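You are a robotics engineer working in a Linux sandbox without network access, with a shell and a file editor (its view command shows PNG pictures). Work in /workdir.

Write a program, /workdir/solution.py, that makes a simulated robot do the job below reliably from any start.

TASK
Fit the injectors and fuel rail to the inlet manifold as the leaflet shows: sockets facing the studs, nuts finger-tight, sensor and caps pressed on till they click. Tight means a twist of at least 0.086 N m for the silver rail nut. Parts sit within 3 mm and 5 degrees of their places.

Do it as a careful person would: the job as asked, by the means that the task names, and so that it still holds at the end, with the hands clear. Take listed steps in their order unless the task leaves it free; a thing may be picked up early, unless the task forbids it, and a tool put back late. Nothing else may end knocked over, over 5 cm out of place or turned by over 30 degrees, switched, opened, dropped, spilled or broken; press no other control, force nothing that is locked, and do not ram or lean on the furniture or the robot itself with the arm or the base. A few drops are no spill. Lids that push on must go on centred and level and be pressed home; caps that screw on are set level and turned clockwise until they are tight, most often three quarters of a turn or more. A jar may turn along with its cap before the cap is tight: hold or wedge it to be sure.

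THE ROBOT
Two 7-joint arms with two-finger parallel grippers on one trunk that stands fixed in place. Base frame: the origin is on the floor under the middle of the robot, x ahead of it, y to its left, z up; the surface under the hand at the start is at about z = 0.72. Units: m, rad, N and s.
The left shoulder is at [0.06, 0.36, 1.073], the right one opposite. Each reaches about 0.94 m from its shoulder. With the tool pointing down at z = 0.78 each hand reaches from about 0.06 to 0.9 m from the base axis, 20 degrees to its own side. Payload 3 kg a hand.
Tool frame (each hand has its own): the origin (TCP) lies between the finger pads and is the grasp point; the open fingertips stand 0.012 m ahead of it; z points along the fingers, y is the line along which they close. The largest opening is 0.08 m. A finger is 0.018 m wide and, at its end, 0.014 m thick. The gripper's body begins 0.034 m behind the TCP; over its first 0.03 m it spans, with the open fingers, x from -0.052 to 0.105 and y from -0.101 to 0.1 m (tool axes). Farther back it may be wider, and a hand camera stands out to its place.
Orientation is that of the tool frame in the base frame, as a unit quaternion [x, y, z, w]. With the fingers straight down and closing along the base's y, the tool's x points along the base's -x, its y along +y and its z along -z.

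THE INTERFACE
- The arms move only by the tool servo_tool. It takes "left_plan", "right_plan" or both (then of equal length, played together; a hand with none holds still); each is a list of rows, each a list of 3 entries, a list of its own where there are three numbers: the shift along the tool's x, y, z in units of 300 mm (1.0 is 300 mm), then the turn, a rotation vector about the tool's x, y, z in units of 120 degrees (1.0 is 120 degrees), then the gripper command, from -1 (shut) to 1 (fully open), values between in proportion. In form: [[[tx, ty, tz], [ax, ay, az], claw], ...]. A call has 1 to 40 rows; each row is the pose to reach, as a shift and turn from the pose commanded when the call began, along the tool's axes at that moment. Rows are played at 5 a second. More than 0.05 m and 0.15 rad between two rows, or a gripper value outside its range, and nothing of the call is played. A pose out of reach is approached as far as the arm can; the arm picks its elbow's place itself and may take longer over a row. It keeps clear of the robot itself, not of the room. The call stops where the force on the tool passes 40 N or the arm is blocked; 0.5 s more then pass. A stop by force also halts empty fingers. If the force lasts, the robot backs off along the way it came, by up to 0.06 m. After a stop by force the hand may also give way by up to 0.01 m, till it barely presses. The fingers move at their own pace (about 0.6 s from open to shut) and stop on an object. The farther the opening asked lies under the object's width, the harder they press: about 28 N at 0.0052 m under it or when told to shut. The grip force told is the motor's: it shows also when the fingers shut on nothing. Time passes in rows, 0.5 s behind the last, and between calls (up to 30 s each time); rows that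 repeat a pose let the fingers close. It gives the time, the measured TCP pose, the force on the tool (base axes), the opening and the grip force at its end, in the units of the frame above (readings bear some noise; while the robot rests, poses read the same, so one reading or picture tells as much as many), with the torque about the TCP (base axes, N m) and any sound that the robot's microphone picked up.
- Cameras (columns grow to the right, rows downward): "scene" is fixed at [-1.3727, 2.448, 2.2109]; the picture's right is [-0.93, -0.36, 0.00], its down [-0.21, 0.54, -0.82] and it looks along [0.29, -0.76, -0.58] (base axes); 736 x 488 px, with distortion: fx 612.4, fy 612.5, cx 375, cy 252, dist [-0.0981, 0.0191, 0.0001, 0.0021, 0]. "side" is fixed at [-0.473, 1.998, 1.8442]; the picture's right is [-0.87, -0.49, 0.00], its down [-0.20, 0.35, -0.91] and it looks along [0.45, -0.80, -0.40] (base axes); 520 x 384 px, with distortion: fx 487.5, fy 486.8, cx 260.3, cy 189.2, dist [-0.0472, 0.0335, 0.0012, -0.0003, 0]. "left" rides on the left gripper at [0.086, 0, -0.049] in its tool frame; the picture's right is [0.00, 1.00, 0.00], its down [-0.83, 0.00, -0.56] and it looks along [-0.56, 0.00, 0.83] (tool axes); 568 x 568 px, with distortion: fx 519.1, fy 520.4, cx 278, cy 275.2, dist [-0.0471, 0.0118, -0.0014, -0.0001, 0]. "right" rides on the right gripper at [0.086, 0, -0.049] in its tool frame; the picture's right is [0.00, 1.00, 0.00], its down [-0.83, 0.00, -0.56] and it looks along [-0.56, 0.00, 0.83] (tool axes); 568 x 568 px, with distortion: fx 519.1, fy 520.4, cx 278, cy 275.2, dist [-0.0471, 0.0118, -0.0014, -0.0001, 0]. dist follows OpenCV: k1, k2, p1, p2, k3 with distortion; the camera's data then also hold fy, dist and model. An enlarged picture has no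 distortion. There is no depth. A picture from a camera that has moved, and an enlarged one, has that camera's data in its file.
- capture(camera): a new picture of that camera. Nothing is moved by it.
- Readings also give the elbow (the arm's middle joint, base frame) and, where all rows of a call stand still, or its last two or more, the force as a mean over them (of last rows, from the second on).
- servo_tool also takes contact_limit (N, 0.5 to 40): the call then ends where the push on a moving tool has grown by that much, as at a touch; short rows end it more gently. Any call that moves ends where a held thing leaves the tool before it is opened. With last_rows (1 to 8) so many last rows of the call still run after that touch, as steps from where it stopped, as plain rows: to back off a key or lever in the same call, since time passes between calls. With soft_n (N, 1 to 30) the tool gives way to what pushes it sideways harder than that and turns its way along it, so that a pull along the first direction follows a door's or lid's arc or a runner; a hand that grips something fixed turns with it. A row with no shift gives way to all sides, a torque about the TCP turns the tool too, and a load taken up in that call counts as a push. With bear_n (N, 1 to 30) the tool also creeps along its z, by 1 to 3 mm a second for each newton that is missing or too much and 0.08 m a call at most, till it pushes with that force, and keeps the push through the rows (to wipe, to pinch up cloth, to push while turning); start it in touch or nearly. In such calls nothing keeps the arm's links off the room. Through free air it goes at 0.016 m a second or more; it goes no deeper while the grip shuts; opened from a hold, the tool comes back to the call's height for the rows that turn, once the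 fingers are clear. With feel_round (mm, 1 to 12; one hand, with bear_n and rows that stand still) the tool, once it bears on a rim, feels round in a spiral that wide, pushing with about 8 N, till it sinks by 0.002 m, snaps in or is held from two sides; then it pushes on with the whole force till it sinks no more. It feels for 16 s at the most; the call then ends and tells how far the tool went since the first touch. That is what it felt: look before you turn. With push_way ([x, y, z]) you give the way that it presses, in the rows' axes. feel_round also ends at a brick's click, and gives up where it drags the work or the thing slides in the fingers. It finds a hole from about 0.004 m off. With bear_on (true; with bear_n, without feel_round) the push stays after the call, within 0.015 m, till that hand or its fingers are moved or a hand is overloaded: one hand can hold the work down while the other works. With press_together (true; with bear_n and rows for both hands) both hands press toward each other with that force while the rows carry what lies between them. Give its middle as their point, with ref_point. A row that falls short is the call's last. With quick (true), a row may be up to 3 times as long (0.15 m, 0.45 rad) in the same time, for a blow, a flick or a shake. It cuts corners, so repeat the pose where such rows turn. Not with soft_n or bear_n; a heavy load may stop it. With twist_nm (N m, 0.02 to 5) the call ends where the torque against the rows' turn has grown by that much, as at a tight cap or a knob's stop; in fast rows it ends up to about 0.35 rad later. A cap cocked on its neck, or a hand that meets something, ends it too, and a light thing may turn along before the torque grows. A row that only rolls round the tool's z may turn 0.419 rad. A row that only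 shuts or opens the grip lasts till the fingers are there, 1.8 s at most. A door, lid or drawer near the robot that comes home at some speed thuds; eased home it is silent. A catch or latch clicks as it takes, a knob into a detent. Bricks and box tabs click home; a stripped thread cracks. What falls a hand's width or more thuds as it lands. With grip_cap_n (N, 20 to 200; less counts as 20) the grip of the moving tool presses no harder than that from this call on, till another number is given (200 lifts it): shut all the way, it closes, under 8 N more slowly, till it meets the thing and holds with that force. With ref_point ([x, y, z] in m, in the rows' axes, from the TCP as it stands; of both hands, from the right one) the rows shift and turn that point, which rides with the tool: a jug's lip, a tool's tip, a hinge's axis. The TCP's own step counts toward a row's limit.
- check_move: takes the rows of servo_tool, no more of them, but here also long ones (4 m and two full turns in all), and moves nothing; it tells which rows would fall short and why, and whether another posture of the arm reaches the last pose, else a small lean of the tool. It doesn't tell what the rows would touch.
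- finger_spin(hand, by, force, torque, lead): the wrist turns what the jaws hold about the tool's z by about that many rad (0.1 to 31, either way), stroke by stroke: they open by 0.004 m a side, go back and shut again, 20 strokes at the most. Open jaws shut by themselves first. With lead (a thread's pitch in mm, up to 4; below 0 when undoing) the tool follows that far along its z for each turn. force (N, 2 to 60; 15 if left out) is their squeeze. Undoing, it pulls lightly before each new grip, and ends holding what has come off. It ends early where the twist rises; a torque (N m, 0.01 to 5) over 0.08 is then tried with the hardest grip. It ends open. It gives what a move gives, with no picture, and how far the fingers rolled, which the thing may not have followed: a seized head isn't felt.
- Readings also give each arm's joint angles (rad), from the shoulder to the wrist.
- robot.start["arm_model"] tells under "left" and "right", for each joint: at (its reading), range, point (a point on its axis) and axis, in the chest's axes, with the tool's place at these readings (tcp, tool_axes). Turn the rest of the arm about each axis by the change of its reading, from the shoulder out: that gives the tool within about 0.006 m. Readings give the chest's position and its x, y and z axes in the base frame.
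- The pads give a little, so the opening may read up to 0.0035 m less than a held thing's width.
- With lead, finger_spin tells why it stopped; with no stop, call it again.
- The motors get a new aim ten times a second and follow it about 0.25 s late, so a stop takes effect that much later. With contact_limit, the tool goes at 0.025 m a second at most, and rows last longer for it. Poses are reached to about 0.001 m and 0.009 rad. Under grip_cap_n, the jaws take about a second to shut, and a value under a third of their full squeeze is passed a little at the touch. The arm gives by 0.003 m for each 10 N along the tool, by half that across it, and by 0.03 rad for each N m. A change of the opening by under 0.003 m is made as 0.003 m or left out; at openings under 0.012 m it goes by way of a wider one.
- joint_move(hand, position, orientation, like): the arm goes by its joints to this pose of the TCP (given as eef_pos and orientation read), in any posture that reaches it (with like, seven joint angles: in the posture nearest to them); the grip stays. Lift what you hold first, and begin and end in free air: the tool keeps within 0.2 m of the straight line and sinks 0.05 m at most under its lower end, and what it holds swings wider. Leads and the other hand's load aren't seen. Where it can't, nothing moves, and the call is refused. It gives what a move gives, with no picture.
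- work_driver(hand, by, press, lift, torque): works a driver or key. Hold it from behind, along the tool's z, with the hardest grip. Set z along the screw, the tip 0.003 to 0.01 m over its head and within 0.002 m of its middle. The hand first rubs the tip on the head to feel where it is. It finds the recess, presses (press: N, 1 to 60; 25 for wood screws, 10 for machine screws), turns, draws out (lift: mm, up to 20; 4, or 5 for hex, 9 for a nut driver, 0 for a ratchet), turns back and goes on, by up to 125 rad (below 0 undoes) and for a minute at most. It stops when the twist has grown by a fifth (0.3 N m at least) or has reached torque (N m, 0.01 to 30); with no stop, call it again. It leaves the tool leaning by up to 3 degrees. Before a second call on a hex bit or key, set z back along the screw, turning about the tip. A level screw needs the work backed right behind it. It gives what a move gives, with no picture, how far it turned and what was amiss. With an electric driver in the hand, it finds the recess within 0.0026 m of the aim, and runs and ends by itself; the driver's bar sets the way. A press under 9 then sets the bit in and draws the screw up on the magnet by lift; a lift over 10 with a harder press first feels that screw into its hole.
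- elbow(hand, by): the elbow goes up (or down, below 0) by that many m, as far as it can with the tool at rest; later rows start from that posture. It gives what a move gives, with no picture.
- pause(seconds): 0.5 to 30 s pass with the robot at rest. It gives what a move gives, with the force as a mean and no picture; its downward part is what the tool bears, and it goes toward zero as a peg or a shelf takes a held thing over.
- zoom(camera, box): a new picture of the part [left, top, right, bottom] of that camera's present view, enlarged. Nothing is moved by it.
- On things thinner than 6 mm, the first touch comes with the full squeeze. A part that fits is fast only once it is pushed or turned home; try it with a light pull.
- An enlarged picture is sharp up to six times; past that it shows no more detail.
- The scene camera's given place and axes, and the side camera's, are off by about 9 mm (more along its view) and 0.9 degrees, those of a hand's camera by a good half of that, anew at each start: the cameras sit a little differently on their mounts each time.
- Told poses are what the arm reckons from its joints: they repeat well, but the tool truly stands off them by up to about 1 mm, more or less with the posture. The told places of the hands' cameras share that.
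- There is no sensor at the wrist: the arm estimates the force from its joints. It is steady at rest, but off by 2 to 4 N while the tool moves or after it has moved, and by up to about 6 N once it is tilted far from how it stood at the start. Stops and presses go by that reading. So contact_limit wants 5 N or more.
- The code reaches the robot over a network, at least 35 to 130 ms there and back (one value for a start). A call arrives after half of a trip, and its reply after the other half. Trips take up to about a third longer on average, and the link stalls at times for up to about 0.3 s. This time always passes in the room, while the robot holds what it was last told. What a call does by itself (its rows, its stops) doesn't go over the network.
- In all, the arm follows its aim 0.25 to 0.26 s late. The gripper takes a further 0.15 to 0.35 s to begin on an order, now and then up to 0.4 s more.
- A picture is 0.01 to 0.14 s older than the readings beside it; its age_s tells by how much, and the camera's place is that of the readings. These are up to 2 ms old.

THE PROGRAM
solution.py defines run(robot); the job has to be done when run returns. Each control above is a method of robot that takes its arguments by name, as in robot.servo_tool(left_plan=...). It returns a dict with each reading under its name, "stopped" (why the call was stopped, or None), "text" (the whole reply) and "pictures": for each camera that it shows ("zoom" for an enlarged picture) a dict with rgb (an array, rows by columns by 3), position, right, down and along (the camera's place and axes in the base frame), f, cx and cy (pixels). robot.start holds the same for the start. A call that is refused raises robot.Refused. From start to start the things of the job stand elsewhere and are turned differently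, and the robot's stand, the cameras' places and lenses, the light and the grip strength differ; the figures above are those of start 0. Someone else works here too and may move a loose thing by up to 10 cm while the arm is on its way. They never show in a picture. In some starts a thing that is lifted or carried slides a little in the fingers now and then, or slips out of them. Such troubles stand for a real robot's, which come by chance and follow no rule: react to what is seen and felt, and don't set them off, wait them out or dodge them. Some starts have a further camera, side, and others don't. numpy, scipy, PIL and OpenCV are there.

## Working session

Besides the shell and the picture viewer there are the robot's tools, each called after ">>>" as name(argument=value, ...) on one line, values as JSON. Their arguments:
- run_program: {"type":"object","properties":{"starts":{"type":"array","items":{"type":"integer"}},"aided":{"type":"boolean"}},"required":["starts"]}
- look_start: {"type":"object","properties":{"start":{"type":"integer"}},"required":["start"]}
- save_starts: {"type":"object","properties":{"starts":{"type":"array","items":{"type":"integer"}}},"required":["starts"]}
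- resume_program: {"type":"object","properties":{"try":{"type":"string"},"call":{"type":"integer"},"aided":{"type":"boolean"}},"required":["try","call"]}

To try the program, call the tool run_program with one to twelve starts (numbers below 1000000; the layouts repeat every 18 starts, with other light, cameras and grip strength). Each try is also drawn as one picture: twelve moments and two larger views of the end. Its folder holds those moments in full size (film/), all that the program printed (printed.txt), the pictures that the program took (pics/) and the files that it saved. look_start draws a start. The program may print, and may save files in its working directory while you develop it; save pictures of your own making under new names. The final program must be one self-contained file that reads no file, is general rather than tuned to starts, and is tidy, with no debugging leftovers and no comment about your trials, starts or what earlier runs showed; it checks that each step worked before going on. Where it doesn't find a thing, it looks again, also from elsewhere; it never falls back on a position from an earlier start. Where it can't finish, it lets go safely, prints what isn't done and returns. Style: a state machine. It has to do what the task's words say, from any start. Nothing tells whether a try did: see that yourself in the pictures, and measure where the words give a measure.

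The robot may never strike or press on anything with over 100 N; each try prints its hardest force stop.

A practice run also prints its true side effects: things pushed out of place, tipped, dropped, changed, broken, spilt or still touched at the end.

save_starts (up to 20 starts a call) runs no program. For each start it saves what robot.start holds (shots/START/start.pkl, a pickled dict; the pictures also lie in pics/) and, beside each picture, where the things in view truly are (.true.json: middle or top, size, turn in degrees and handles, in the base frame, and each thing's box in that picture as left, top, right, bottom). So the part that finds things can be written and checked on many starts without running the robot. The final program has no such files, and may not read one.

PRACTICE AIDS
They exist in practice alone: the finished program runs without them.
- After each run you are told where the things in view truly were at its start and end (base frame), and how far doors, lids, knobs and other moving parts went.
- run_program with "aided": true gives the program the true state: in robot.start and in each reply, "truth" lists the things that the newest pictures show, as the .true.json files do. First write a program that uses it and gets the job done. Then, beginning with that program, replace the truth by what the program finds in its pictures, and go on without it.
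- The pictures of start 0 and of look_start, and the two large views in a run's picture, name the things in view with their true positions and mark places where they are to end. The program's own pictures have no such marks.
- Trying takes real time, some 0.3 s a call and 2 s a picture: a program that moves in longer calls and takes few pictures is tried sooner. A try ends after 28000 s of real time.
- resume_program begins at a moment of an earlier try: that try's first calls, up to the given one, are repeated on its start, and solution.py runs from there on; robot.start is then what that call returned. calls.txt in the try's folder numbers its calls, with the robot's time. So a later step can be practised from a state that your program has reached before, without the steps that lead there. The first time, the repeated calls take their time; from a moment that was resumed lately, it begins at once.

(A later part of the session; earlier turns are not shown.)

```bash
cd /workdir && cat src/g_job.py
```

```text
# ---------------------------------------------------------------------------------------------
# The job
# ---------------------------------------------------------------------------------------------

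SWEEP = [(0.46, 0.14, 0.42), (0.67, 0.14, 0.3), (0.67, 0.47, 0.3), (0.46, 0.47, 0.42)]     # x, y and pitch
SECOND_SWEEP = [(0.36, 0.30, 0.3), (0.56, 0.0, 0.1), (0.74, 0.25, 0.45), (0.70, 0.60, 0.45), (0.42, 0.62, 0.2)]
SNAPPING = (*CAPS, SENSOR)
PITCH, THREAD = 1.25 * MM, 7.5 * MM         # a nut slides on till it is so far above its seat
BARE_STUD = 19 * MM                         # fingers that end a stroke less far apart have had no nut between them
TWIST = 0.13                                # N m, half as much again as is asked
HOVER = 15 * MM
GENTLE = 3 * MM                             # a row's length where a part comes down
SETBACKS = (Trouble, ValueError, cv2.error)     # the last two come of pictures that can't be fitted
PATIENCE = 120                              # states for one seat


class Job:
    """The state machine. Each state is a method that gives the next one, or raises Trouble."""

    def __init__(self, robot):
        self.link = Link(robot)
        self.arms = [Arm(self.link, name) for name in ('left', 'right')]
        self.bench = Bench()
        self.seats = leaflet_seats()
        self.arm = self.arms[1]         # the one at work; the other is parked before it moves
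        self.views = []
        self.seat = self.hop = None
        self.hemmed = None              # a part that no neat grip takes to its seat
        self.held = None                # the part in the hand
        self.home = None                # the tool's pose with that part in its place
        self.sought = None              # where a lost part was last
        self.clues = []                 # the views in which it was missed
        self.shunned = []               # tool poses that have failed
        self.misses = 0                 # how often the held part has not got to its place
        self.review_due = False

    def run(self):
        state = self.survey
        while state is not None:
            seat = self.seat or self.seats[-1]
            seat.effort += 1
            try:
                state = state() if seat.effort < PATIENCE else self.give_up()
            except SETBACKS as trouble:
                print(f'Trouble in {state.__name__}: {trouble}')
                seat.effort += 3
                state = self.recover

    # ----- helpers -----

    def use(self, arm):
        if arm is not self.arm:
            self.park()
            self.arm = arm
        return arm

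    def park(self):
        self.arm.travel(pose(DOWN, (0.4, 0.6 * self.arm.side, 1.12)), self.bench)

    def sweep(self, stations):
        """Wide views from above the bench."""
        for arm in self.arms:
            for x, y, pitch in stations:
                tool = pose(DOWN @ turn(pitch * EY), (x, y * arm.side, 1.12))
                if np.isfinite(arm.chain.solve(tool[None])[1][0]):
                    self.use(arm).travel(tool, self.bench, opening=WIDE)
                    yield arm.look()

    def views_of(self, point, arms, directions, distances=(0.3, 0.38, 0.46), radius=None):
        """Views of a point from some slants and headings, each by the first arm that can take it."""
        for slant, heading in directions:
            for arm in arms:
                if (tool := arm.viewpoint(point, distances, slant * DEG, heading * DEG, self.bench)) is not None:
                    self.use(arm).travel(tool, self.bench, opening=WIDE)
                    yield arm.look(point if radius else None, radius)
                    break

    def nearest_arms(self, point):
        return sorted(self.arms, key=lambda arm: -arm.side * point[1] - 0.1 * (arm is self.arm))

    def planner(self, part, arms=None):
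        return Planner(self.bench, arms or self.arms, part, self.shunned)

    def follow_hand(self):
        self.held.pose = self.arm.tool @ inverse(self.hop.grip)

    def is_holding(self):
        return self.arm.opening > max(self.arm.aim + 0.7 * MM, 3.5 * MM)

    def let_go(self):
        arm = self.arm
        if self.held is not None:
            arm.grip(self.hop.width + 7 * MM)
        self.held = None
        arm.go(arm.tool @ shift(z=-0.015), step=0.008)
        arm.go(arm.tool @ shift(z=0.015 - BACK_OFF), step=0.025, rest=1)

    def lose(self, part, views=()):
        self.bench.forget(part)
        self.sought, self.clues, self.held = part.point, list(views), None

    def height_left(self):
        return self.arm.tool[2, 3] - self.home[2, 3]

    # ----- finding things -----

    def survey(self):
        """Find the bench top, the manifold and the leaflet."""
        bench = self.bench
        for stations in (SWEEP, SECOND_SWEEP):
            self.views += self.sweep(stations)
            bench.find_outline(self.views)
            bench.manifold = bench.find_large(MANIFOLD, PLATE, self.views, [0.02])
            if bench.manifold is not None:
                bench.leaflet = bench.find_large(LEAFLET, PAPER, self.views, [0.05, 0.12, 0.2])
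                return self.calibrate
        return self.give_up

    def calibrate(self):
        """Measure the manifold's place and the cameras' mounts together, then find the parts."""
        bench, fits = self.bench, []
        for arm in self.arms[::-1]:
            views = list(self.views_of(apply(bench.manifold, (0.01, 0, 0.06)), [arm], ((35, -65), (5, -10), (45, 0), (35, 65))))
            self.views += views
            if views:
                fits.append((*fit_edges(MANIFOLD, bench.manifold, views, (10, 10, 3, 0, 0, 3), 8 * MM, calibrate=True), arm, views))
        if not fits:
            return self.give_up
        best = max(fits, key=lambda fit: fit[1])[0]
        agreeing = [T for T, *_ in fits if gap(T, best)[0] < 2.5 * MM]
        for T, _, arm, views in fits:
            if gap(T, best)[0] >= 2.5 * MM:
                arm.camera.mount = arm.told_mount
                fit_edges(MANIFOLD, best, views, (1, 1, 1, 0, 0, 0.2), 10 * MM, calibrate=True)
        bench.manifold = between(agreeing[0], agreeing[-1], 0.5)
        bench.height = bench.manifold[2, 3] + 0.5 * MM
        bench.scan(self.views)
        self.views = None
        return self.choose

    def search(self):
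        """Look round, first where a lost part was last, till all parts of the next seat's kind are found."""
        def around(point, directions):
            return self.views_of(point, self.nearest_arms(point), directions) if point is not None else ()
        middle = apply(self.bench.manifold, (0.01, 0, 0.03))
        looks = itertools.chain(around(self.sought, ((10, 0), (30, 70), (30, -70))), self.sweep(SWEEP),
                                around(middle, ((0, 0), (25, 100), (25, -100), (15, 180))), self.sweep(SECOND_SWEEP))
        views, self.sought, self.clues = self.clues, None, []
        self.bench.scan(views)
        while self.bench.missing(self.seat.kind) and (view := next(looks, None)):
            views = views[-2:] + [view]
            self.bench.scan(views, [view])
        if not self.bench.loose(self.seat.kind):
            self.seat.effort += PATIENCE // 4
            print(f'No {self.seat.kind.name} is to be seen')
        return self.choose

    # ----- moving a part -----

    def choose(self):
        """Take the leaflet's next seat, and plan a hop for one of the parts that fit it."""
        seat = next((seat for seat in self.seats if seat.part is None), None)
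        if seat is not self.seat:
            self.seat, self.shunned = seat, []
            self.review_due |= seat is None or seat.kind is RAIL
        if self.review_due:
            return self.review
        if seat is None:
            return self.finish
        parts = self.bench.loose(seat.kind)
        if not parts:
            return self.search
        if self.hop is not None and self.hop.part in parts and not self.shunned and not self.hop.part.hopeless:
            parts = [self.hop.part]
        routes = {part: self.planner(part).route(part.pose, seat, part.standing) for part in parts if not part.hopeless}
        self.hemmed = next((part for part, hop in routes.items() if hop is None), None)
        if self.hemmed is not None:
            return self.extract if self.hemmed.inspected else self.inspect
        if not routes:
            return self.give_up
        self.hop = (max if seat.kind is INJECTOR and not self.shunned else min)(routes.values(), key=lambda hop: hop.cost)
        return self.approach

    def close_views(self, part, arms):
        shape = part.kind.shape
        return list(self.views_of(apply(part.pose, shape.middle), arms, ((30, 60), (30, -60)), (0.2, 0.26, 0.32), shape.radius + 0.025))

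    def inspect(self):
        """Look closely at a part for which no grip was found."""
        part = self.hemmed
        views = self.close_views(part, self.nearest_arms(part.point))
        seen = self.bench.refit(part, views)
        if seen is None:
            self.lose(part, views)
            return self.search
        part.pose, part.views, part.inspected = seen.pose, seen.views, True
        return self.choose

    def extract(self):
        """Plan a longer route for that part, or any pinch that takes it, or else a neighbour, to a free spot."""
        part = self.hemmed
        skin = apply(part.pose, part.kind.shape.skin)
        gaps = {other: distance(other.solids, skin).min() for other in self.bench.parts if not other.fitted}
        pinched = (self.planner(other).extraction() for other in sorted(gaps, key=gaps.get) if gaps[other] < 0.025)
        hop = self.planner(part).route(part.pose, self.seat, part.standing, spots=2) or next(filter(None, pinched), None)
        if hop is None:
            print(f'No grip reaches one {part.kind.name}')
            part.hopeless = True
            return self.choose
        self.hop = hop
        return self.approach

    def approach(self):
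        """Bring the open hand before the part, and look whether it lies as thought."""
        hop, bench = self.hop, self.bench
        arm, part, shape = self.use(hop.arm), hop.part, hop.part.kind.shape
        before = hop.pick @ shift(z=-BACK_OFF)
        unsure = not bench.in_sight(part, before @ arm.camera.mount) or (not part.standing and bench.leans(part.kind, part.pose))
        views = self.close_views(part, [arm]) if unsure and not part.inspected else []
        self.shunned.append(hop.pick)
        arm.travel(before, bench, opening=hop.opening)
        self.shunned.pop()
        views.append(arm.look(apply(part.pose, shape.middle), shape.radius + 0.02))
        seen = bench.refit(part, views)
        if seen is None:
            self.lose(part, views)
            return self.search
        strayed = norm(seen.point - part.point)
        part.pose, part.views, part.inspected = seen.pose, seen.views, True
        planner = self.planner(part, [arm])
        hop = (planner.extraction(part.pose @ hop.grip) if hop.rough
               else next(iter(planner.hops(part.pose, part.standing, hop.target[None], hop.seat, 40)), None))
        if hop is None:
            return self.choose
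        self.hop = hop
        length, swept = gap(arm.tool, self.hop.pick @ shift(z=-BACK_OFF))
        return self.pick if length < 0.015 and swept < 0.25 and strayed < 6 * MM else self.approach

    def pick(self):
        hop, arm, part = self.hop, self.arm, self.hop.part
        self.shunned.append(hop.pick)
        part.inspected = False
        arm.go(hop.pick @ shift(z=-0.05), opening=hop.opening)
        if arm.creep(hop.pick @ shift(z=-0.016), 10) > 4 * MM or arm.creep(hop.pick) > 2.5 * MM:
            raise Trouble('the fingers have met something')
        x, _, z = apply(inverse(hop.pick), arm.tool[:3, 3])
        arm.grip(hop.width - 6 * MM if part.kind is SEAL else 0)
        as_planned = -(6.8 if part.kind is SEAL else 3.5) * MM < arm.opening - hop.width < 2.5 * MM
        if not self.is_holding() or not (as_planned or hop.rough):
            arm.grip(hop.opening)
            raise Trouble(f'the grip on the {part.kind.name} is wrong')
        self.hop, self.held, self.misses = hop._replace(grip=hop.grip @ shift(x, 0, z)), part, 0
        caught = arm.creep(moved(arm.tool, hop.lift), 15) > 8 * MM
        if not self.is_holding():
            self.held = None
            raise Trouble(f'the {part.kind.name} has fallen back')
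        part.standing, part.views = False, []
        if caught:
            raise Trouble(f'the {part.kind.name} is caught')
        self.shunned.pop()
        return self.carry

    def carry(self):
        """Hold the part over its target, and see there how both really stand."""
        hop, arm, part, bench = self.hop, self.arm, self.held, self.bench
        self.follow_hand()
        if not self.is_holding():
            raise Trouble(f'the {part.kind.name} has slipped out')
        over = moved(hop.target @ hop.grip, ((hop.seat.way * MM if hop.seat else 0.03 * hop.rough) + HOVER) * EZ)
        arm.travel(over, bench, part)
        self.follow_hand()
        view = arm.look(apply(part.pose, 0.4 * part.kind.shape.middle), max(0.045, part.kind.shape.radius + 0.01))
        seen, sure = bench.in_hand(part, view, hop.width)
        self.hop = hop._replace(grip=inverse(seen) @ view.tool) if sure else hop
        self.follow_hand()
        if not self.is_holding():
            raise Trouble(f'the {part.kind.name} has slipped out')
        if hop.seat and not sure and self.seat.effort < PATIENCE // 2:
            return self.set_aside
        drift = bench.drift(view, hop.seat.shape) if hop.seat else np.zeros(3)
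        self.home = moved(hop.target @ self.hop.grip, drift)
        length, swept = gap(hop.grip, self.hop.grip)
        if length > 5 * MM or swept > 6 * DEG or (hop.seat and not self.planner(part).fits(arm, self.home, hop.width)):
            self.misses += 0.5
            return self.replan
        return self.insert if hop.seat else self.put_down

    def replan(self):
        """Find where the held part can go with the grip that it has; after two misses, put it down."""
        self.follow_hand()
        self.review_due |= self.misses >= 2
        hop = self.planner(self.held, [self.arm]).onward(self.hop, self.seat if self.misses < 2 else None)
        if hop is None or self.misses > 5:
            return self.set_aside
        self.hop = hop
        return self.carry

    def set_aside(self):
        """Lower the held part onto a free spot as it is, and look for it there."""
        arm, part = self.arm, self.held
        low = apply(part.pose, part.kind.shape.corners)[:, 2].min()
        spot = self.planner(part, [arm]).free_spots()[0]
        arm.travel(pose(arm.tool, spot + (arm.tool[2, 3] - low + 0.06) * EZ), self.bench, part)
        arm.creep(moved(arm.tool, -0.07 * EZ), 6)
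        self.follow_hand()
        self.let_go()
        self.lose(part)
        return self.search

    def put_down(self):
        self.arm.creep(moved(self.home, -2 * MM * EZ), 6, GENTLE)
        return self.release

    def insert(self):
        """Lower the part into its seat, feeling for the hole if it lands on the rim."""
        arm, seat = self.arm, self.hop.seat
        snaps, clicks = seat.final and seat.kind in SNAPPING, self.link.clicks
        end = THREAD if seat.kind is NUT else 0
        lodged = end + (2.2 if seat.kind in (NUT, SEAL) else 4.5) * MM
        arm.creep(moved(self.home, (seat.way + 3) * MM * EZ))
        for limit in (7, 13):
            if self.height_left() > end + 1.5 * MM:
                arm.creep(moved(self.home, -2 * MM * EZ), limit, GENTLE)
        if self.height_left() > lodged:
            arm.push(10, feel_round=4)
        if self.height_left() > lodged:
            arm.creep(moved(arm.tool, -(self.height_left() + 2 * MM) * EZ), 8)
        if self.height_left() > lodged or not self.is_holding():
            raise Trouble(f'the {seat.kind.name} does not go in')
        for force in (14, 22, 30) if snaps else ():
            if self.link.clicks == clicks:
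                arm.press(force)
        self.held.clicked = self.link.clicks > clicks
        if seat.kind is NUT:
            self.held.pose = moved(self.hop.target, THREAD * EZ)
            self.home = moved(self.home, np.clip(self.height_left() - THREAD, -1.5 * MM, 1.5 * MM) * EZ)
            return self.tighten
        return self.release

    def tighten(self):
        """Run the nut down, keeping the fingers level with it, till it has twice withstood the twist."""
        arm, nut = self.arm, self.hop.part
        self.held, above, firm = None, nut.pose[2, 3] - self.hop.target[2, 3], 0
        for stint in range(8):
            if stint or arm.aim > 0:
                level = pose(swing(arm.tool[:3, 2], self.home[:3, 2]) @ arm.tool, self.home[:3, 3] + max(above, 0) * EZ)
                arm.creep(level)
            reply = self.link.call('finger_spin', hand=arm.name, by=15.5, lead=PITCH / MM, torque=TWIST)
            arm.aim = arm.opening
            above -= float(reply.get('fingers rolled', 0)) / (2 * math.pi) * PITCH
            firm = firm + 1 if any(word in (reply['stopped'] or '') for word in ('twist', 'too hard')) else 0
            if firm == 2 or above < -5 * MM:
                break
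        nut.clicked = firm == 2
        if arm.opening < BARE_STUD:
            self.let_go()
            self.lose(nut)
            return self.search
        return self.release

    def release(self):
        hop = self.hop
        self.let_go()
        hop.part.pose, hop.part.standing = hop.target, hop.seat is not None
        if hop.seat is None:
            hop.part.pose = hop.part.kind.settled(hop.target, self.bench.height)
        return self.check if hop.seat and hop.seat.final else self.choose

    # ----- checking -----

    def check(self):
        """See that the part sits in its seat."""
        seat, part = self.seat, self.hop.part
        view = self.arm.look(apply(part.pose, part.kind.shape.middle), max(0.04, part.kind.shape.radius + 0.01))
        if self.sits(seat, part, [view]) and (part.clicked or part.kind not in (*SNAPPING, NUT)):
            seat.part, part.fitted = part, True
            return self.choose
        print(f'The {part.kind.name} is not home yet')
        if part not in self.bench.parts:
            return self.search
        x, y, z = part.pose[:3, 3] - self.hop.target[:3, 3]
        return self.retighten if part.kind is NUT and math.hypot(x, y) < 3 * MM and z < THREAD + 2 * MM else self.choose

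    def retighten(self):
        """Come back to a nut that has taken its thread but isn't tight."""
        arm, hop = self.use(self.hop.arm), self.hop
        self.home = hop.target @ hop.grip
        arm.travel(self.home @ shift(z=-BACK_OFF), self.bench, opening=hop.width + 10 * MM)
        return self.tighten

    def sits(self, seat, part, views):
        """Whether a part sits in its seat; in doubt it is looked at closely. If not, what is known of it follows suit."""
        bench = self.bench
        for close, most, steepest in ((False, 1.2 * MM * len(views), 2.5 * DEG), (True, 2.5 * MM, 4 * DEG)):
            views = self.close_views(part, self.nearest_arms(part.point)) + views if close else views
            home = moved(seat.home(bench), bench.drift(views[0], MANIFOLD))
            seen = bench.near_seat(part, home, views)
            if seen is not None:
                swept = gap(seen, home)[1] if part.kind.symmetry == 1 else angle(seen[:3, 2], home[:3, 2]) / 1.5
                if norm(apply(seen, part.kind.key) - apply(home, part.kind.key)) < most and swept < steepest:
                    return True
        if seen is None:
            self.lose(part, views)
        else:
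            part.pose, part.views, part.standing, part.inspected = seen, views, True, True
        return False

    def review(self):
        """Look over the fitted parts that nothing sits on yet, and take back those that aren't in their seats."""
        done = [seat for seat in self.seats if seat.part is not None]
        seats = [seat for seat in done if seat.redone < 3 and not any(later.covers(seat) for later in done)]
        middle, views = apply(self.bench.manifold, (0, 0, 0.1)), {seat: [] for seat in seats}
        for _ in self.views_of(middle, self.nearest_arms(middle), ((30, 50), (30, -50)) if seats else ()):
            for seat in seats:
                views[seat].append(self.arm.look(seat.part.point, seat.kind.shape.radius + 0.03))
        self.review_due = False
        for seat in seats:
            if not self.sits(seat, seat.part, views[seat]):
                print(f'The {seat.kind.name} has not stayed in its place')
                seat.part.fitted, seat.part = False, None
                seat.redone += 1
        return self.choose

    # ----- trouble and the end -----

    def recover(self):
        """Get clear, and take up the job again from what the hand still holds."""
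        arm, hop, low = self.arm, self.hop, self.arm.tool[2, 3] < self.bench.height + 0.22
        if self.held is not None:
            self.follow_hand()
            if self.is_holding():
                self.misses += 1
                self.shunned.append(hop.target @ hop.grip)
                if not low or arm.creep(moved(arm.tool, 0.04 * EZ), 15) < 0.03:
                    return self.replan
                self.follow_hand()
                seated = gap(self.held.pose, hop.target)[0] < 0.02
                self.hop = hop._replace(target=self.held.pose, seat=hop.seat if seated else None)
                return self.release
            self.review_due = True
            if hop.seat and norm((self.held.pose - hop.target)[:2, 3]) < 6 * MM:
                self.held.clicked = False
                return self.release
            self.lose(self.held)
            self.sought = arm.tool[:3, 3] * (1, 1, 0) + self.bench.height * EZ
        if low:
            arm.creep(arm.tool @ shift(z=-0.05), 15)
        if self.views is not None:
            return self.survey
        self.bench.scan([arm.look()])
        return self.choose if self.sought is None else self.search

    def finish(self):
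        self.park()
        print('The job is done.')

    def give_up(self):
        """Set down what is held, take the hand clear, and say what is left."""
        try:
            if self.held is not None and self.is_holding():
                self.arm.creep(moved(self.arm.tool, -0.3 * EZ), 6)
                self.arm.grip(self.hop.width + 7 * MM)
            self.arm.creep(self.arm.tool @ shift(z=-0.05), 15)
            self.park()
        except SETBACKS as trouble:
            print(f'The hand could not be parked: {trouble}')
        left = Counter(seat.kind.name for seat in self.seats if seat.part is None)
        print('Not done:', ', '.join(f'{count} x {name}' for name, count in left.items()) or 'the last look')


def run(robot):
    Job(robot).run()
```

>>> run_program(starts=[98,99,100,101,102,103,104,105])

```text
start 98: the program ran to its end; ended at 1003 s after 390 calls; force stops 0; side effects: none; picture: runs/026_start98/film.png
truly, at the start (base frame, m): injector seal middle [0.469, 0.012, 0.726], turned 75.0 degrees; fuel injector middle [0.747, 0.491, 0.728], turned 19.0 degrees; injector seal middle [0.423, 0.252, 0.726], turned 139.0 degrees; fuel injector middle [0.405, 0.075, 0.728], turned -139.0 degrees; injector seal middle [0.538, 0.252, 0.726], turned -64.0 degrees; fuel injector middle [0.798, 0.381, 0.728], turned -29.0 degrees; rail spacer middle [0.727, -0.196, 0.735], turned 57.0 degrees; rail spacer middle [0.393, -0.166, 0.735], turned 49.0 degrees; fuel rail middle [0.557, -0.177, 0.74], turned -103.0 degrees; silver rail nut middle [0.655, -0.331, 0.725], turned 121.0 degrees; silver rail nut middle [0.348, -0.094, 0.725], turned -161.0 degrees; air sensor middle [0.41, 0.387, 0.731], turned -93.0 degrees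; yellow vacuum cap middle [0.465, -0.078, 0.728], turned 78.0 degrees; red valve cap middle [0.502, 0.315, 0.728], turned -154.0 degrees; leaflet middle [0.872, 0.027, 0.853], turned -87.0 degrees
truly, at the end (base frame, m): injector seal middle [0.578, 0.081, 0.782], turned 57.0 degrees; fuel injector middle [0.571, 0.08, 0.804], turned -90.0 degrees; injector seal middle [0.578, 0.158, 0.782], turned 148.0 degrees; fuel injector middle [0.571, 0.002, 0.804], turned -90.0 degrees; injector seal middle [0.578, 0.002, 0.782], turned -78.0 degrees; fuel injector middle [0.571, 0.158, 0.804], turned -90.0 degrees; rail spacer middle [0.538, 0.041, 0.843], turned 73.0 degrees; rail spacer middle [0.538, 0.119, 0.843], turned 51.0 degrees; fuel rail middle [0.558, 0.092, 0.854], turned -90.0 degrees; silver rail nut middle [0.538, 0.119, 0.868], turned 135.0 degrees; silver rail nut middle [0.538, 0.041, 0.868], turned -166.0 degrees; air sensor middle [0.646, 0.14, 0.802], turned -90.0 degrees; yellow vacuum cap middle [0.653, 0.02, 0.801], turned 53.0 degrees; red valve cap middle [0.578, -0.007, 0.871], turned -156.0 degrees
Trouble in pick: the grip on the seal is wrong
The job is done.

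start 99: the program ran to its end; ended at 1089 s after 435 calls; force stops 0; side effects: none; picture: runs/026_start99/film.png
truly, at the start (base frame, m): injector seal middle [0.573, 0.269, 0.726], turned 64.0 degrees; fuel injector middle [0.753, 0.318, 0.728], turned 7.0 degrees; injector seal middle [0.461, 0.008, 0.726], turned -94.0 degrees; fuel injector middle [0.66, 0.103, 0.728], turned -53.0 degrees; injector seal middle [0.474, 0.369, 0.726], turned -27.0 degrees; fuel injector middle [0.515, 0.169, 0.728], turned -149.0 degrees; rail spacer middle [0.502, -0.097, 0.735], turned -167.0 degrees; rail spacer middle [0.687, -0.246, 0.735], turned 142.0 degrees; fuel rail middle [0.678, -0.553, 0.74], turned -11.0 degrees; silver rail nut middle [0.597, -0.408, 0.725], turned -89.0 degrees; air sensor middle [0.792, 0.146, 0.731], turned -19.0 degrees; yellow vacuum cap middle [0.543, -0.279, 0.728], turned 106.0 degrees; red valve cap middle [0.57, 0.198, 0.728], turned 113.0 degrees
truly, at the end (base frame, m): injector seal middle [0.628, -0.069, 0.782], turned 78.0 degrees; fuel injector middle [0.622, 0.008, 0.804], turned -90.0 degrees; injector seal middle [0.628, -0.148, 0.782], turned -104.0 degrees; fuel injector middle [0.622, -0.148, 0.804], turned -89.0 degrees; injector seal middle [0.628, 0.008, 0.782], turned -150.0 degrees; fuel injector middle [0.621, -0.07, 0.804], turned -90.0 degrees; rail spacer middle [0.587, -0.109, 0.843], turned -170.0 degrees; rail spacer middle [0.588, -0.03, 0.843], turned 171.0 degrees; fuel rail middle [0.609, -0.059, 0.854], turned -90.0 degrees; air sensor middle [0.696, -0.01, 0.802], turned -90.0 degrees
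Trouble in pick: the grip on the seal is wrong
The injector is not home yet
The injector is not home yet
The job is done.

start 100: the program ran to its end; ended at 1072 s after 400 calls; force stops 0; side effects: none; picture: runs/026_start100/film.png
truly, at the start (base frame, m): injector seal middle [0.711, 0.132, 0.726], turned 138.0 degrees; fuel injector middle [0.559, 0.265, 0.728], turned 174.0 degrees; injector seal middle [0.723, 0.187, 0.726], turned -75.0 degrees; fuel injector middle [0.67, 0.503, 0.728], turned -179.0 degrees; injector seal middle [0.716, 0.262, 0.726], turned -150.0 degrees; fuel injector middle [0.609, 0.183, 0.728], turned -87.0 degrees; rail spacer middle [0.515, -0.273, 0.735], turned 108.0 degrees; rail spacer middle [0.433, -0.126, 0.735], turned -142.0 degrees; fuel rail middle [0.608, -0.249, 0.74], turned -90.0 degrees; silver rail nut middle [0.768, -0.267, 0.725], turned -43.0 degrees; silver rail nut middle [0.749, -0.211, 0.725], turned 170.0 degrees; air sensor middle [0.435, 0.115, 0.731], turned -51.0 degrees; yellow vacuum cap middle [0.452, -0.182, 0.728], turned -93.0 degrees; red valve cap middle [0.433, 0.236, 0.728], turned 162.0 degrees
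truly, at the end (base frame, m): injector seal middle [0.578, 0.03, 0.782], turned 147.0 degrees; fuel injector middle [0.571, 0.03, 0.804], turned -90.0 degrees; injector seal middle [0.578, -0.048, 0.782], turned -89.0 degrees; fuel injector middle [0.571, 0.108, 0.804], turned -90.0 degrees; injector seal middle [0.578, 0.108, 0.782], turned -151.0 degrees; fuel injector middle [0.571, -0.048, 0.804], turned -90.0 degrees; rail spacer middle [0.539, 0.069, 0.843], turned 116.0 degrees; rail spacer middle [0.538, -0.009, 0.843], turned -145.0 degrees; fuel rail middle [0.559, 0.041, 0.854], turned -90.0 degrees; silver rail nut middle [0.538, 0.069, 0.868], turned -47.0 degrees; silver rail nut middle [0.538, -0.009, 0.868], turned 160.0 degrees; air sensor middle [0.646, 0.09, 0.802], turned -90.0 degrees; yellow vacuum cap middle [0.653, -0.03, 0.801], turned -111.0 degrees; red valve cap middle [0.578, -0.058, 0.871], turned 158.0 degrees
The job is done.

start 101: the program ran to its end; ended at 238 s after 117 calls; force stops 0; side effects: none; picture: runs/026_start101/film.png
truly, at the start (base frame, m): injector seal middle [0.538, 0.447, 0.726], turned -53.0 degrees; fuel injector middle [0.607, 0.172, 0.756], turned 32.0 degrees; injector seal middle [0.429, 0.603, 0.726], turned 34.0 degrees; fuel injector middle [0.71, 0.437, 0.728], turned -112.0 degrees; injector seal middle [0.526, 0.562, 0.726], turned -87.0 degrees; fuel injector middle [0.462, 0.318, 0.728], turned -111.0 degrees; rail spacer middle [0.473, 0.026, 0.735], turned -147.0 degrees; rail spacer middle [0.638, -0.201, 0.735], turned 86.0 degrees; fuel rail middle [0.485, -0.306, 0.74], turned -20.0 degrees; silver rail nut middle [0.485, 0.159, 0.725], turned -25.0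 degrees; silver rail nut middle [0.647, -0.067, 0.725], turned 0.0 degrees; air sensor middle [0.495, 0.39, 0.731], turned -71.0 degrees; yellow vacuum cap middle [0.683, -0.173, 0.728], turned -12.0 degrees; red valve cap middle [0.694, 0.302, 0.728], turned -32.0 degrees
truly, at the end (base frame, m): injector seal middle [0.578, 0.13, 0.782], turned -51.0 degrees; fuel injector middle [0.607, 0.172, 0.756], turned 32.0 degrees; fuel injector middle [0.571, 0.052, 0.804], turned -90.0 degrees; injector seal middle [0.578, 0.052, 0.782], turned -148.0 degrees; fuel injector middle [0.462, 0.318, 0.728], turned -111.0 degrees; rail spacer middle [0.473, 0.026, 0.735], turned -147.0 degrees; rail spacer middle [0.638, -0.201, 0.735], turned 86.0 degrees; fuel rail middle [0.485, -0.306, 0.74], turned -20.0 degrees; silver rail nut middle [0.485, 0.159, 0.725], turned -25.0 degrees; air sensor middle [0.495, 0.39, 0.731], turned -71.0 degrees; red valve cap middle [0.694, 0.302, 0.728], turned -32.0 degrees
No grip reaches one injector
Not done: 2 x injector, 2 x spacer, 1 x fuel rail, 2 x rail nut, 1 x red cap, 1 x yellow cap, 1 x air sensor

start 102: the program ran to its end; ended at 1079 s after 404 calls; force stops 0; side effects: none; picture: runs/026_start102/film.png
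truly, at the start (base frame, m): injector seal middle [0.716, 0.496, 0.726], turned 94.0 degrees; fuel injector middle [0.668, 0.288, 0.729], turned -60.0 degrees; fuel injector middle [0.806, 0.55, 0.728], turned 175.0 degrees; injector seal middle [0.492, 0.532, 0.726], turned 145.0 degrees; fuel injector middle [0.5, 0.202, 0.728], turned -22.0 degrees; rail spacer middle [0.501, -0.231, 0.735], turned 44.0 degrees; fuel rail middle [0.73, -0.27, 0.74], turned 91.0 degrees; silver rail nut middle [0.718, -0.049, 0.725], turned -172.0 degrees; silver rail nut middle [0.645, -0.193, 0.725], turned 109.0 degrees; air sensor middle [0.564, 0.333, 0.731], turned 151.0 degrees; red valve cap middle [0.563, 0.388, 0.728], turned 178.0 degrees
truly, at the end (base frame, m): injector seal middle [0.628, 0.052, 0.782], turned 17.0 degrees; fuel injector middle [0.621, 0.13, 0.804], turned -90.0 degrees; fuel injector middle [0.621, 0.052, 0.804], turned -90.0 degrees; injector seal middle [0.628, 0.13, 0.782], turned 157.0 degrees; fuel injector middle [0.621, 0.208, 0.804], turned -90.0 degrees; fuel rail middle [0.608, 0.141, 0.854], turned -90.0 degrees; air sensor middle [0.696, 0.19, 0.802], turned -90.0 degrees; red valve cap middle [0.628, 0.042, 0.871], turned 173.0 degrees
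The job is done.

start 103: the program ran to its end; ended at 1038 s after 403 calls; force stops 0; side effects: none; picture: runs/026_start103/film.png
truly, at the start (base frame, m): injector seal middle [0.434, 0.448, 0.726], turned 19.0 degrees; fuel injector middle [0.688, 0.6, 0.728], turned -89.0 degrees; injector seal middle [0.658, 0.354, 0.726], turned -168.0 degrees; fuel injector middle [0.48, 0.597, 0.728], turned 47.0 degrees; injector seal middle [0.386, 0.336, 0.726], turned -147.0 degrees; fuel injector middle [0.465, 0.137, 0.728], turned 62.0 degrees; rail spacer middle [0.626, -0.037, 0.735], turned 7.0 degrees; rail spacer middle [0.417, 0.062, 0.735], turned -46.0 degrees; fuel rail middle [0.743, -0.267, 0.74], turned 5.0 degrees; silver rail nut middle [0.795, -0.152, 0.725], turned 125.0 degrees; air sensor middle [0.557, 0.405, 0.731], turned 113.0 degrees; yellow vacuum cap middle [0.5, -0.154, 0.728], turned -114.0 degrees; red valve cap middle [0.696, 0.38, 0.728], turned 14.0 degrees
truly, at the end (base frame, m): injector seal middle [0.578, 0.208, 0.782], turned 35.0 degrees; fuel injector middle [0.571, 0.208, 0.804], turned -90.0 degrees; injector seal middle [0.578, 0.052, 0.782], turned 144.0 degrees; fuel injector middle [0.571, 0.13, 0.804], turned -90.0 degrees; injector seal middle [0.578, 0.13, 0.782], turned -158.0 degrees; fuel injector middle [0.571, 0.052, 0.804], turned -90.0 degrees; rail spacer middle [0.539, 0.169, 0.843], turned 17.0 degrees; fuel rail middle [0.559, 0.142, 0.854], turned -90.0 degrees; air sensor middle [0.646, 0.19, 0.802], turned -90.0 degrees; red valve cap middle [0.579, 0.043, 0.871], turned 2.0 degrees
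Trouble in pick: the fuel rail has fallen back
The job is done.

start 104: the program ran to its end; ended at 1053 s after 390 calls; force stops 0; side effects: none; picture: runs/026_start104/film.png
truly, at the start (base frame, m): injector seal middle [0.449, 0.33, 0.726], turned 163.0 degrees; fuel injector middle [0.667, 0.285, 0.728], turned -84.0 degrees; injector seal middle [0.683, 0.583, 0.726], turned 42.0 degrees; fuel injector middle [0.493, 0.261, 0.728], turned 82.0 degrees; injector seal middle [0.885, 0.451, 0.726], turned -50.0 degrees; rail spacer middle [0.634, -0.091, 0.735], turned -41.0 degrees; rail spacer middle [0.765, 0.056, 0.735], turned -114.0 degrees; fuel rail middle [0.755, -0.198, 0.74], turned 108.0 degrees; silver rail nut middle [0.66, -0.329, 0.725], turned 151.0 degrees; air sensor middle [0.807, 0.552, 0.731], turned -34.0 degrees
truly, at the end (base frame, m): injector seal middle [0.628, 0.13, 0.782], turned 155.0 degrees; fuel injector middle [0.621, 0.13, 0.804], turned -90.0 degrees; injector seal middle [0.628, 0.052, 0.782], turned -31.0 degrees; fuel injector middle [0.621, 0.208, 0.804], turned -90.0 degrees; injector seal middle [0.628, 0.208, 0.782], turned -149.0 degrees; rail spacer middle [0.588, 0.169, 0.843], turned -121.0 degrees; fuel rail middle [0.609, 0.141, 0.854], turned -90.0 degrees; air sensor middle [0.696, 0.19, 0.802], turned -89.0 degrees
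The job is done.

start 105: the program ran to its end; ended at 1100 s after 429 calls; force stops 0; side effects: none; picture: runs/026_start105/film.png
truly, at the start (base frame, m): injector seal middle [0.702, 0.323, 0.726], turned 0.0 degrees; fuel injector middle [0.551, 0.327, 0.728], turned -66.0 degrees; fuel injector middle [0.818, 0.282, 0.728], turned -65.0 degrees; injector seal middle [0.607, 0.008, 0.726], turned -32.0 degrees; fuel injector middle [0.791, -0.089, 0.728], turned -85.0 degrees; rail spacer middle [0.516, -0.235, 0.735], turned -117.0 degrees; rail spacer middle [0.497, -0.414, 0.735], turned 129.0 degrees; fuel rail middle [0.699, -0.521, 0.74], turned -179.0 degrees; silver rail nut middle [0.583, -0.373, 0.725], turned -111.0 degrees; silver rail nut middle [0.694, -0.387, 0.725], turned 68.0 degrees; air sensor middle [0.755, 0.165, 0.731], turned -10.0 degrees; yellow vacuum cap middle [0.64, -0.395, 0.728], turned -173.0 degrees
truly, at the end (base frame, m): injector seal middle [0.628, -0.092, 0.782], turned -12.0 degrees; fuel injector middle [0.621, -0.092, 0.804], turned -89.0 degrees; fuel injector middle [0.621, -0.17, 0.804], turned -90.0 degrees; injector seal middle [0.628, -0.17, 0.782], turned -17.0 degrees; fuel injector middle [0.621, -0.248, 0.804], turned -90.0 degrees; fuel rail middle [0.608, -0.158, 0.854], turned -90.0 degrees; air sensor middle [0.696, -0.11, 0.802], turned -90.0 degrees
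Trouble in pick: the injector is caught
The job is done.
```

```bash
cd /workdir && ls runs/026_start101 runs/026_start101/pics | head -60; cat runs/026_start101/printed.txt; tail -40 runs/026_start101/trace.txt; ls runs | grep -E "start(11|29|47|65|83|101)$"
```

```text
runs/026_start101:
calls.txt
film
film.png
log.pkl
pics
printed.txt
snap.pkl
solution.py
texts.txt
trace.txt

runs/026_start101/pics:
000_left.json
000_left.png
000_right.json
000_right.png
000_scene.json
000_scene.png
000_side.json
000_side.png
004_zoom.json
004_zoom.png
006_zoom.json
006_zoom.png
008_zoom.json
008_zoom.png
011_zoom.json
011_zoom.png
015_zoom.json
015_zoom.png
017_zoom.json
017_zoom.png
020_zoom.json
020_zoom.png
022_zoom.json
022_zoom.png
027_zoom.json
027_zoom.png
030_zoom.json
030_zoom.png
032_zoom.json
032_zoom.png
035_zoom.json
035_zoom.png
039_zoom.json
039_zoom.png
042_zoom.json
042_zoom.png
044_zoom.json
044_zoom.png
047_zoom.json
047_zoom.png
050_zoom.json
050_zoom.png
059_zoom.json
059_zoom.png
066_zoom.json
066_zoom.png
068_zoom.json
No grip reaches one injector
Not done: 2 x injector, 2 x spacer, 1 x fuel rail, 2 x rail nut, 1 x red cap, 1 x yellow cap, 1 x air sensor
     slide [-0.2  0.   0.5] [ 0.1  0.3 -0.1] drift [ 0.3  0.1 -0.4] open 15.9
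[20] t152 c76 p24 insert
     left 0.3
[21] t155 c78 p24 release
[22] t158 c81 p24 check
     near_seat 1 seal (array([ 0.2, -0. , -0. ]), array([0.1, 0.3, 0. ]))
[23] t158 c82 p25 choose
[24] t158 c82 p25 inspect
     refit (array([-0.5,  2.4,  9.5]), '13 deg', 'sharp 0.32')
[25] t168 c86 p27 choose
[26] t168 c86 p27 extract
     cpu 7.5
[27] t168 c86 p27 choose
     l injector at [117 304   9] -> holder(35, 270) c6.7 th80 pick11 tip55 w30+14
[28] t168 c86 p27 approach
     refit (array([0.5, 0.5, 0. ]), '1 deg', 'sharp 0.54')
     l injector at [117 305   9] -> holder(35, 270) c3.8 th80 pick11 tip55 w30+14
[29] t181 c88 p28 pick
[30] t189 c93 p28 carry
     slide [ 0.3  0.6 -1.9] [ 2.2  1.  -0.3] drift [0.  0.2 0.2] open 29.2
[31] t197 c95 p29 insert
     97 servo_tool stopped in row 10 (left hand): the force on the tool changed by as much as was asked; the commanded pose now l 
     left 0.1
[32] t202 c97 p29 release
[33] t205 c100 p29 choose
     l injector at [ 35 270  59] -> SEAT c1.5 th12 pick12 tip47 w17+14
[34] t205 c100 p29 approach
     refit (array([ 0.7, -0.5, -0.4]), '1 deg', 'sharp 0.58')
     l injector at [ 36 270  58] -> SEAT c1.2 th12 pick13 tip47 w17+14
[35] t210 c102 p30 pick
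[36] t218 c107 p30 carry
     slide [-0.4  0.   1.2] [0.4 1.  0.7] drift [ 0.2  0.2 -0.3] open 16.3
[37] t223 c109 p31 insert
     left 0.5
[38] t227 c111 p31 release
[39] t231 c114 p31 check
     near_seat 1 injector (array([-0.3, -0.3,  0.5]), array([ 0.1,  0.4, -0.4]))
[40] t231 c115 p32 choose
[41] t231 c115 p32 give_up
END t 237.9 real 331
006_start11
011_start11
018_start11
021_start65
022_start83
026_start101
```

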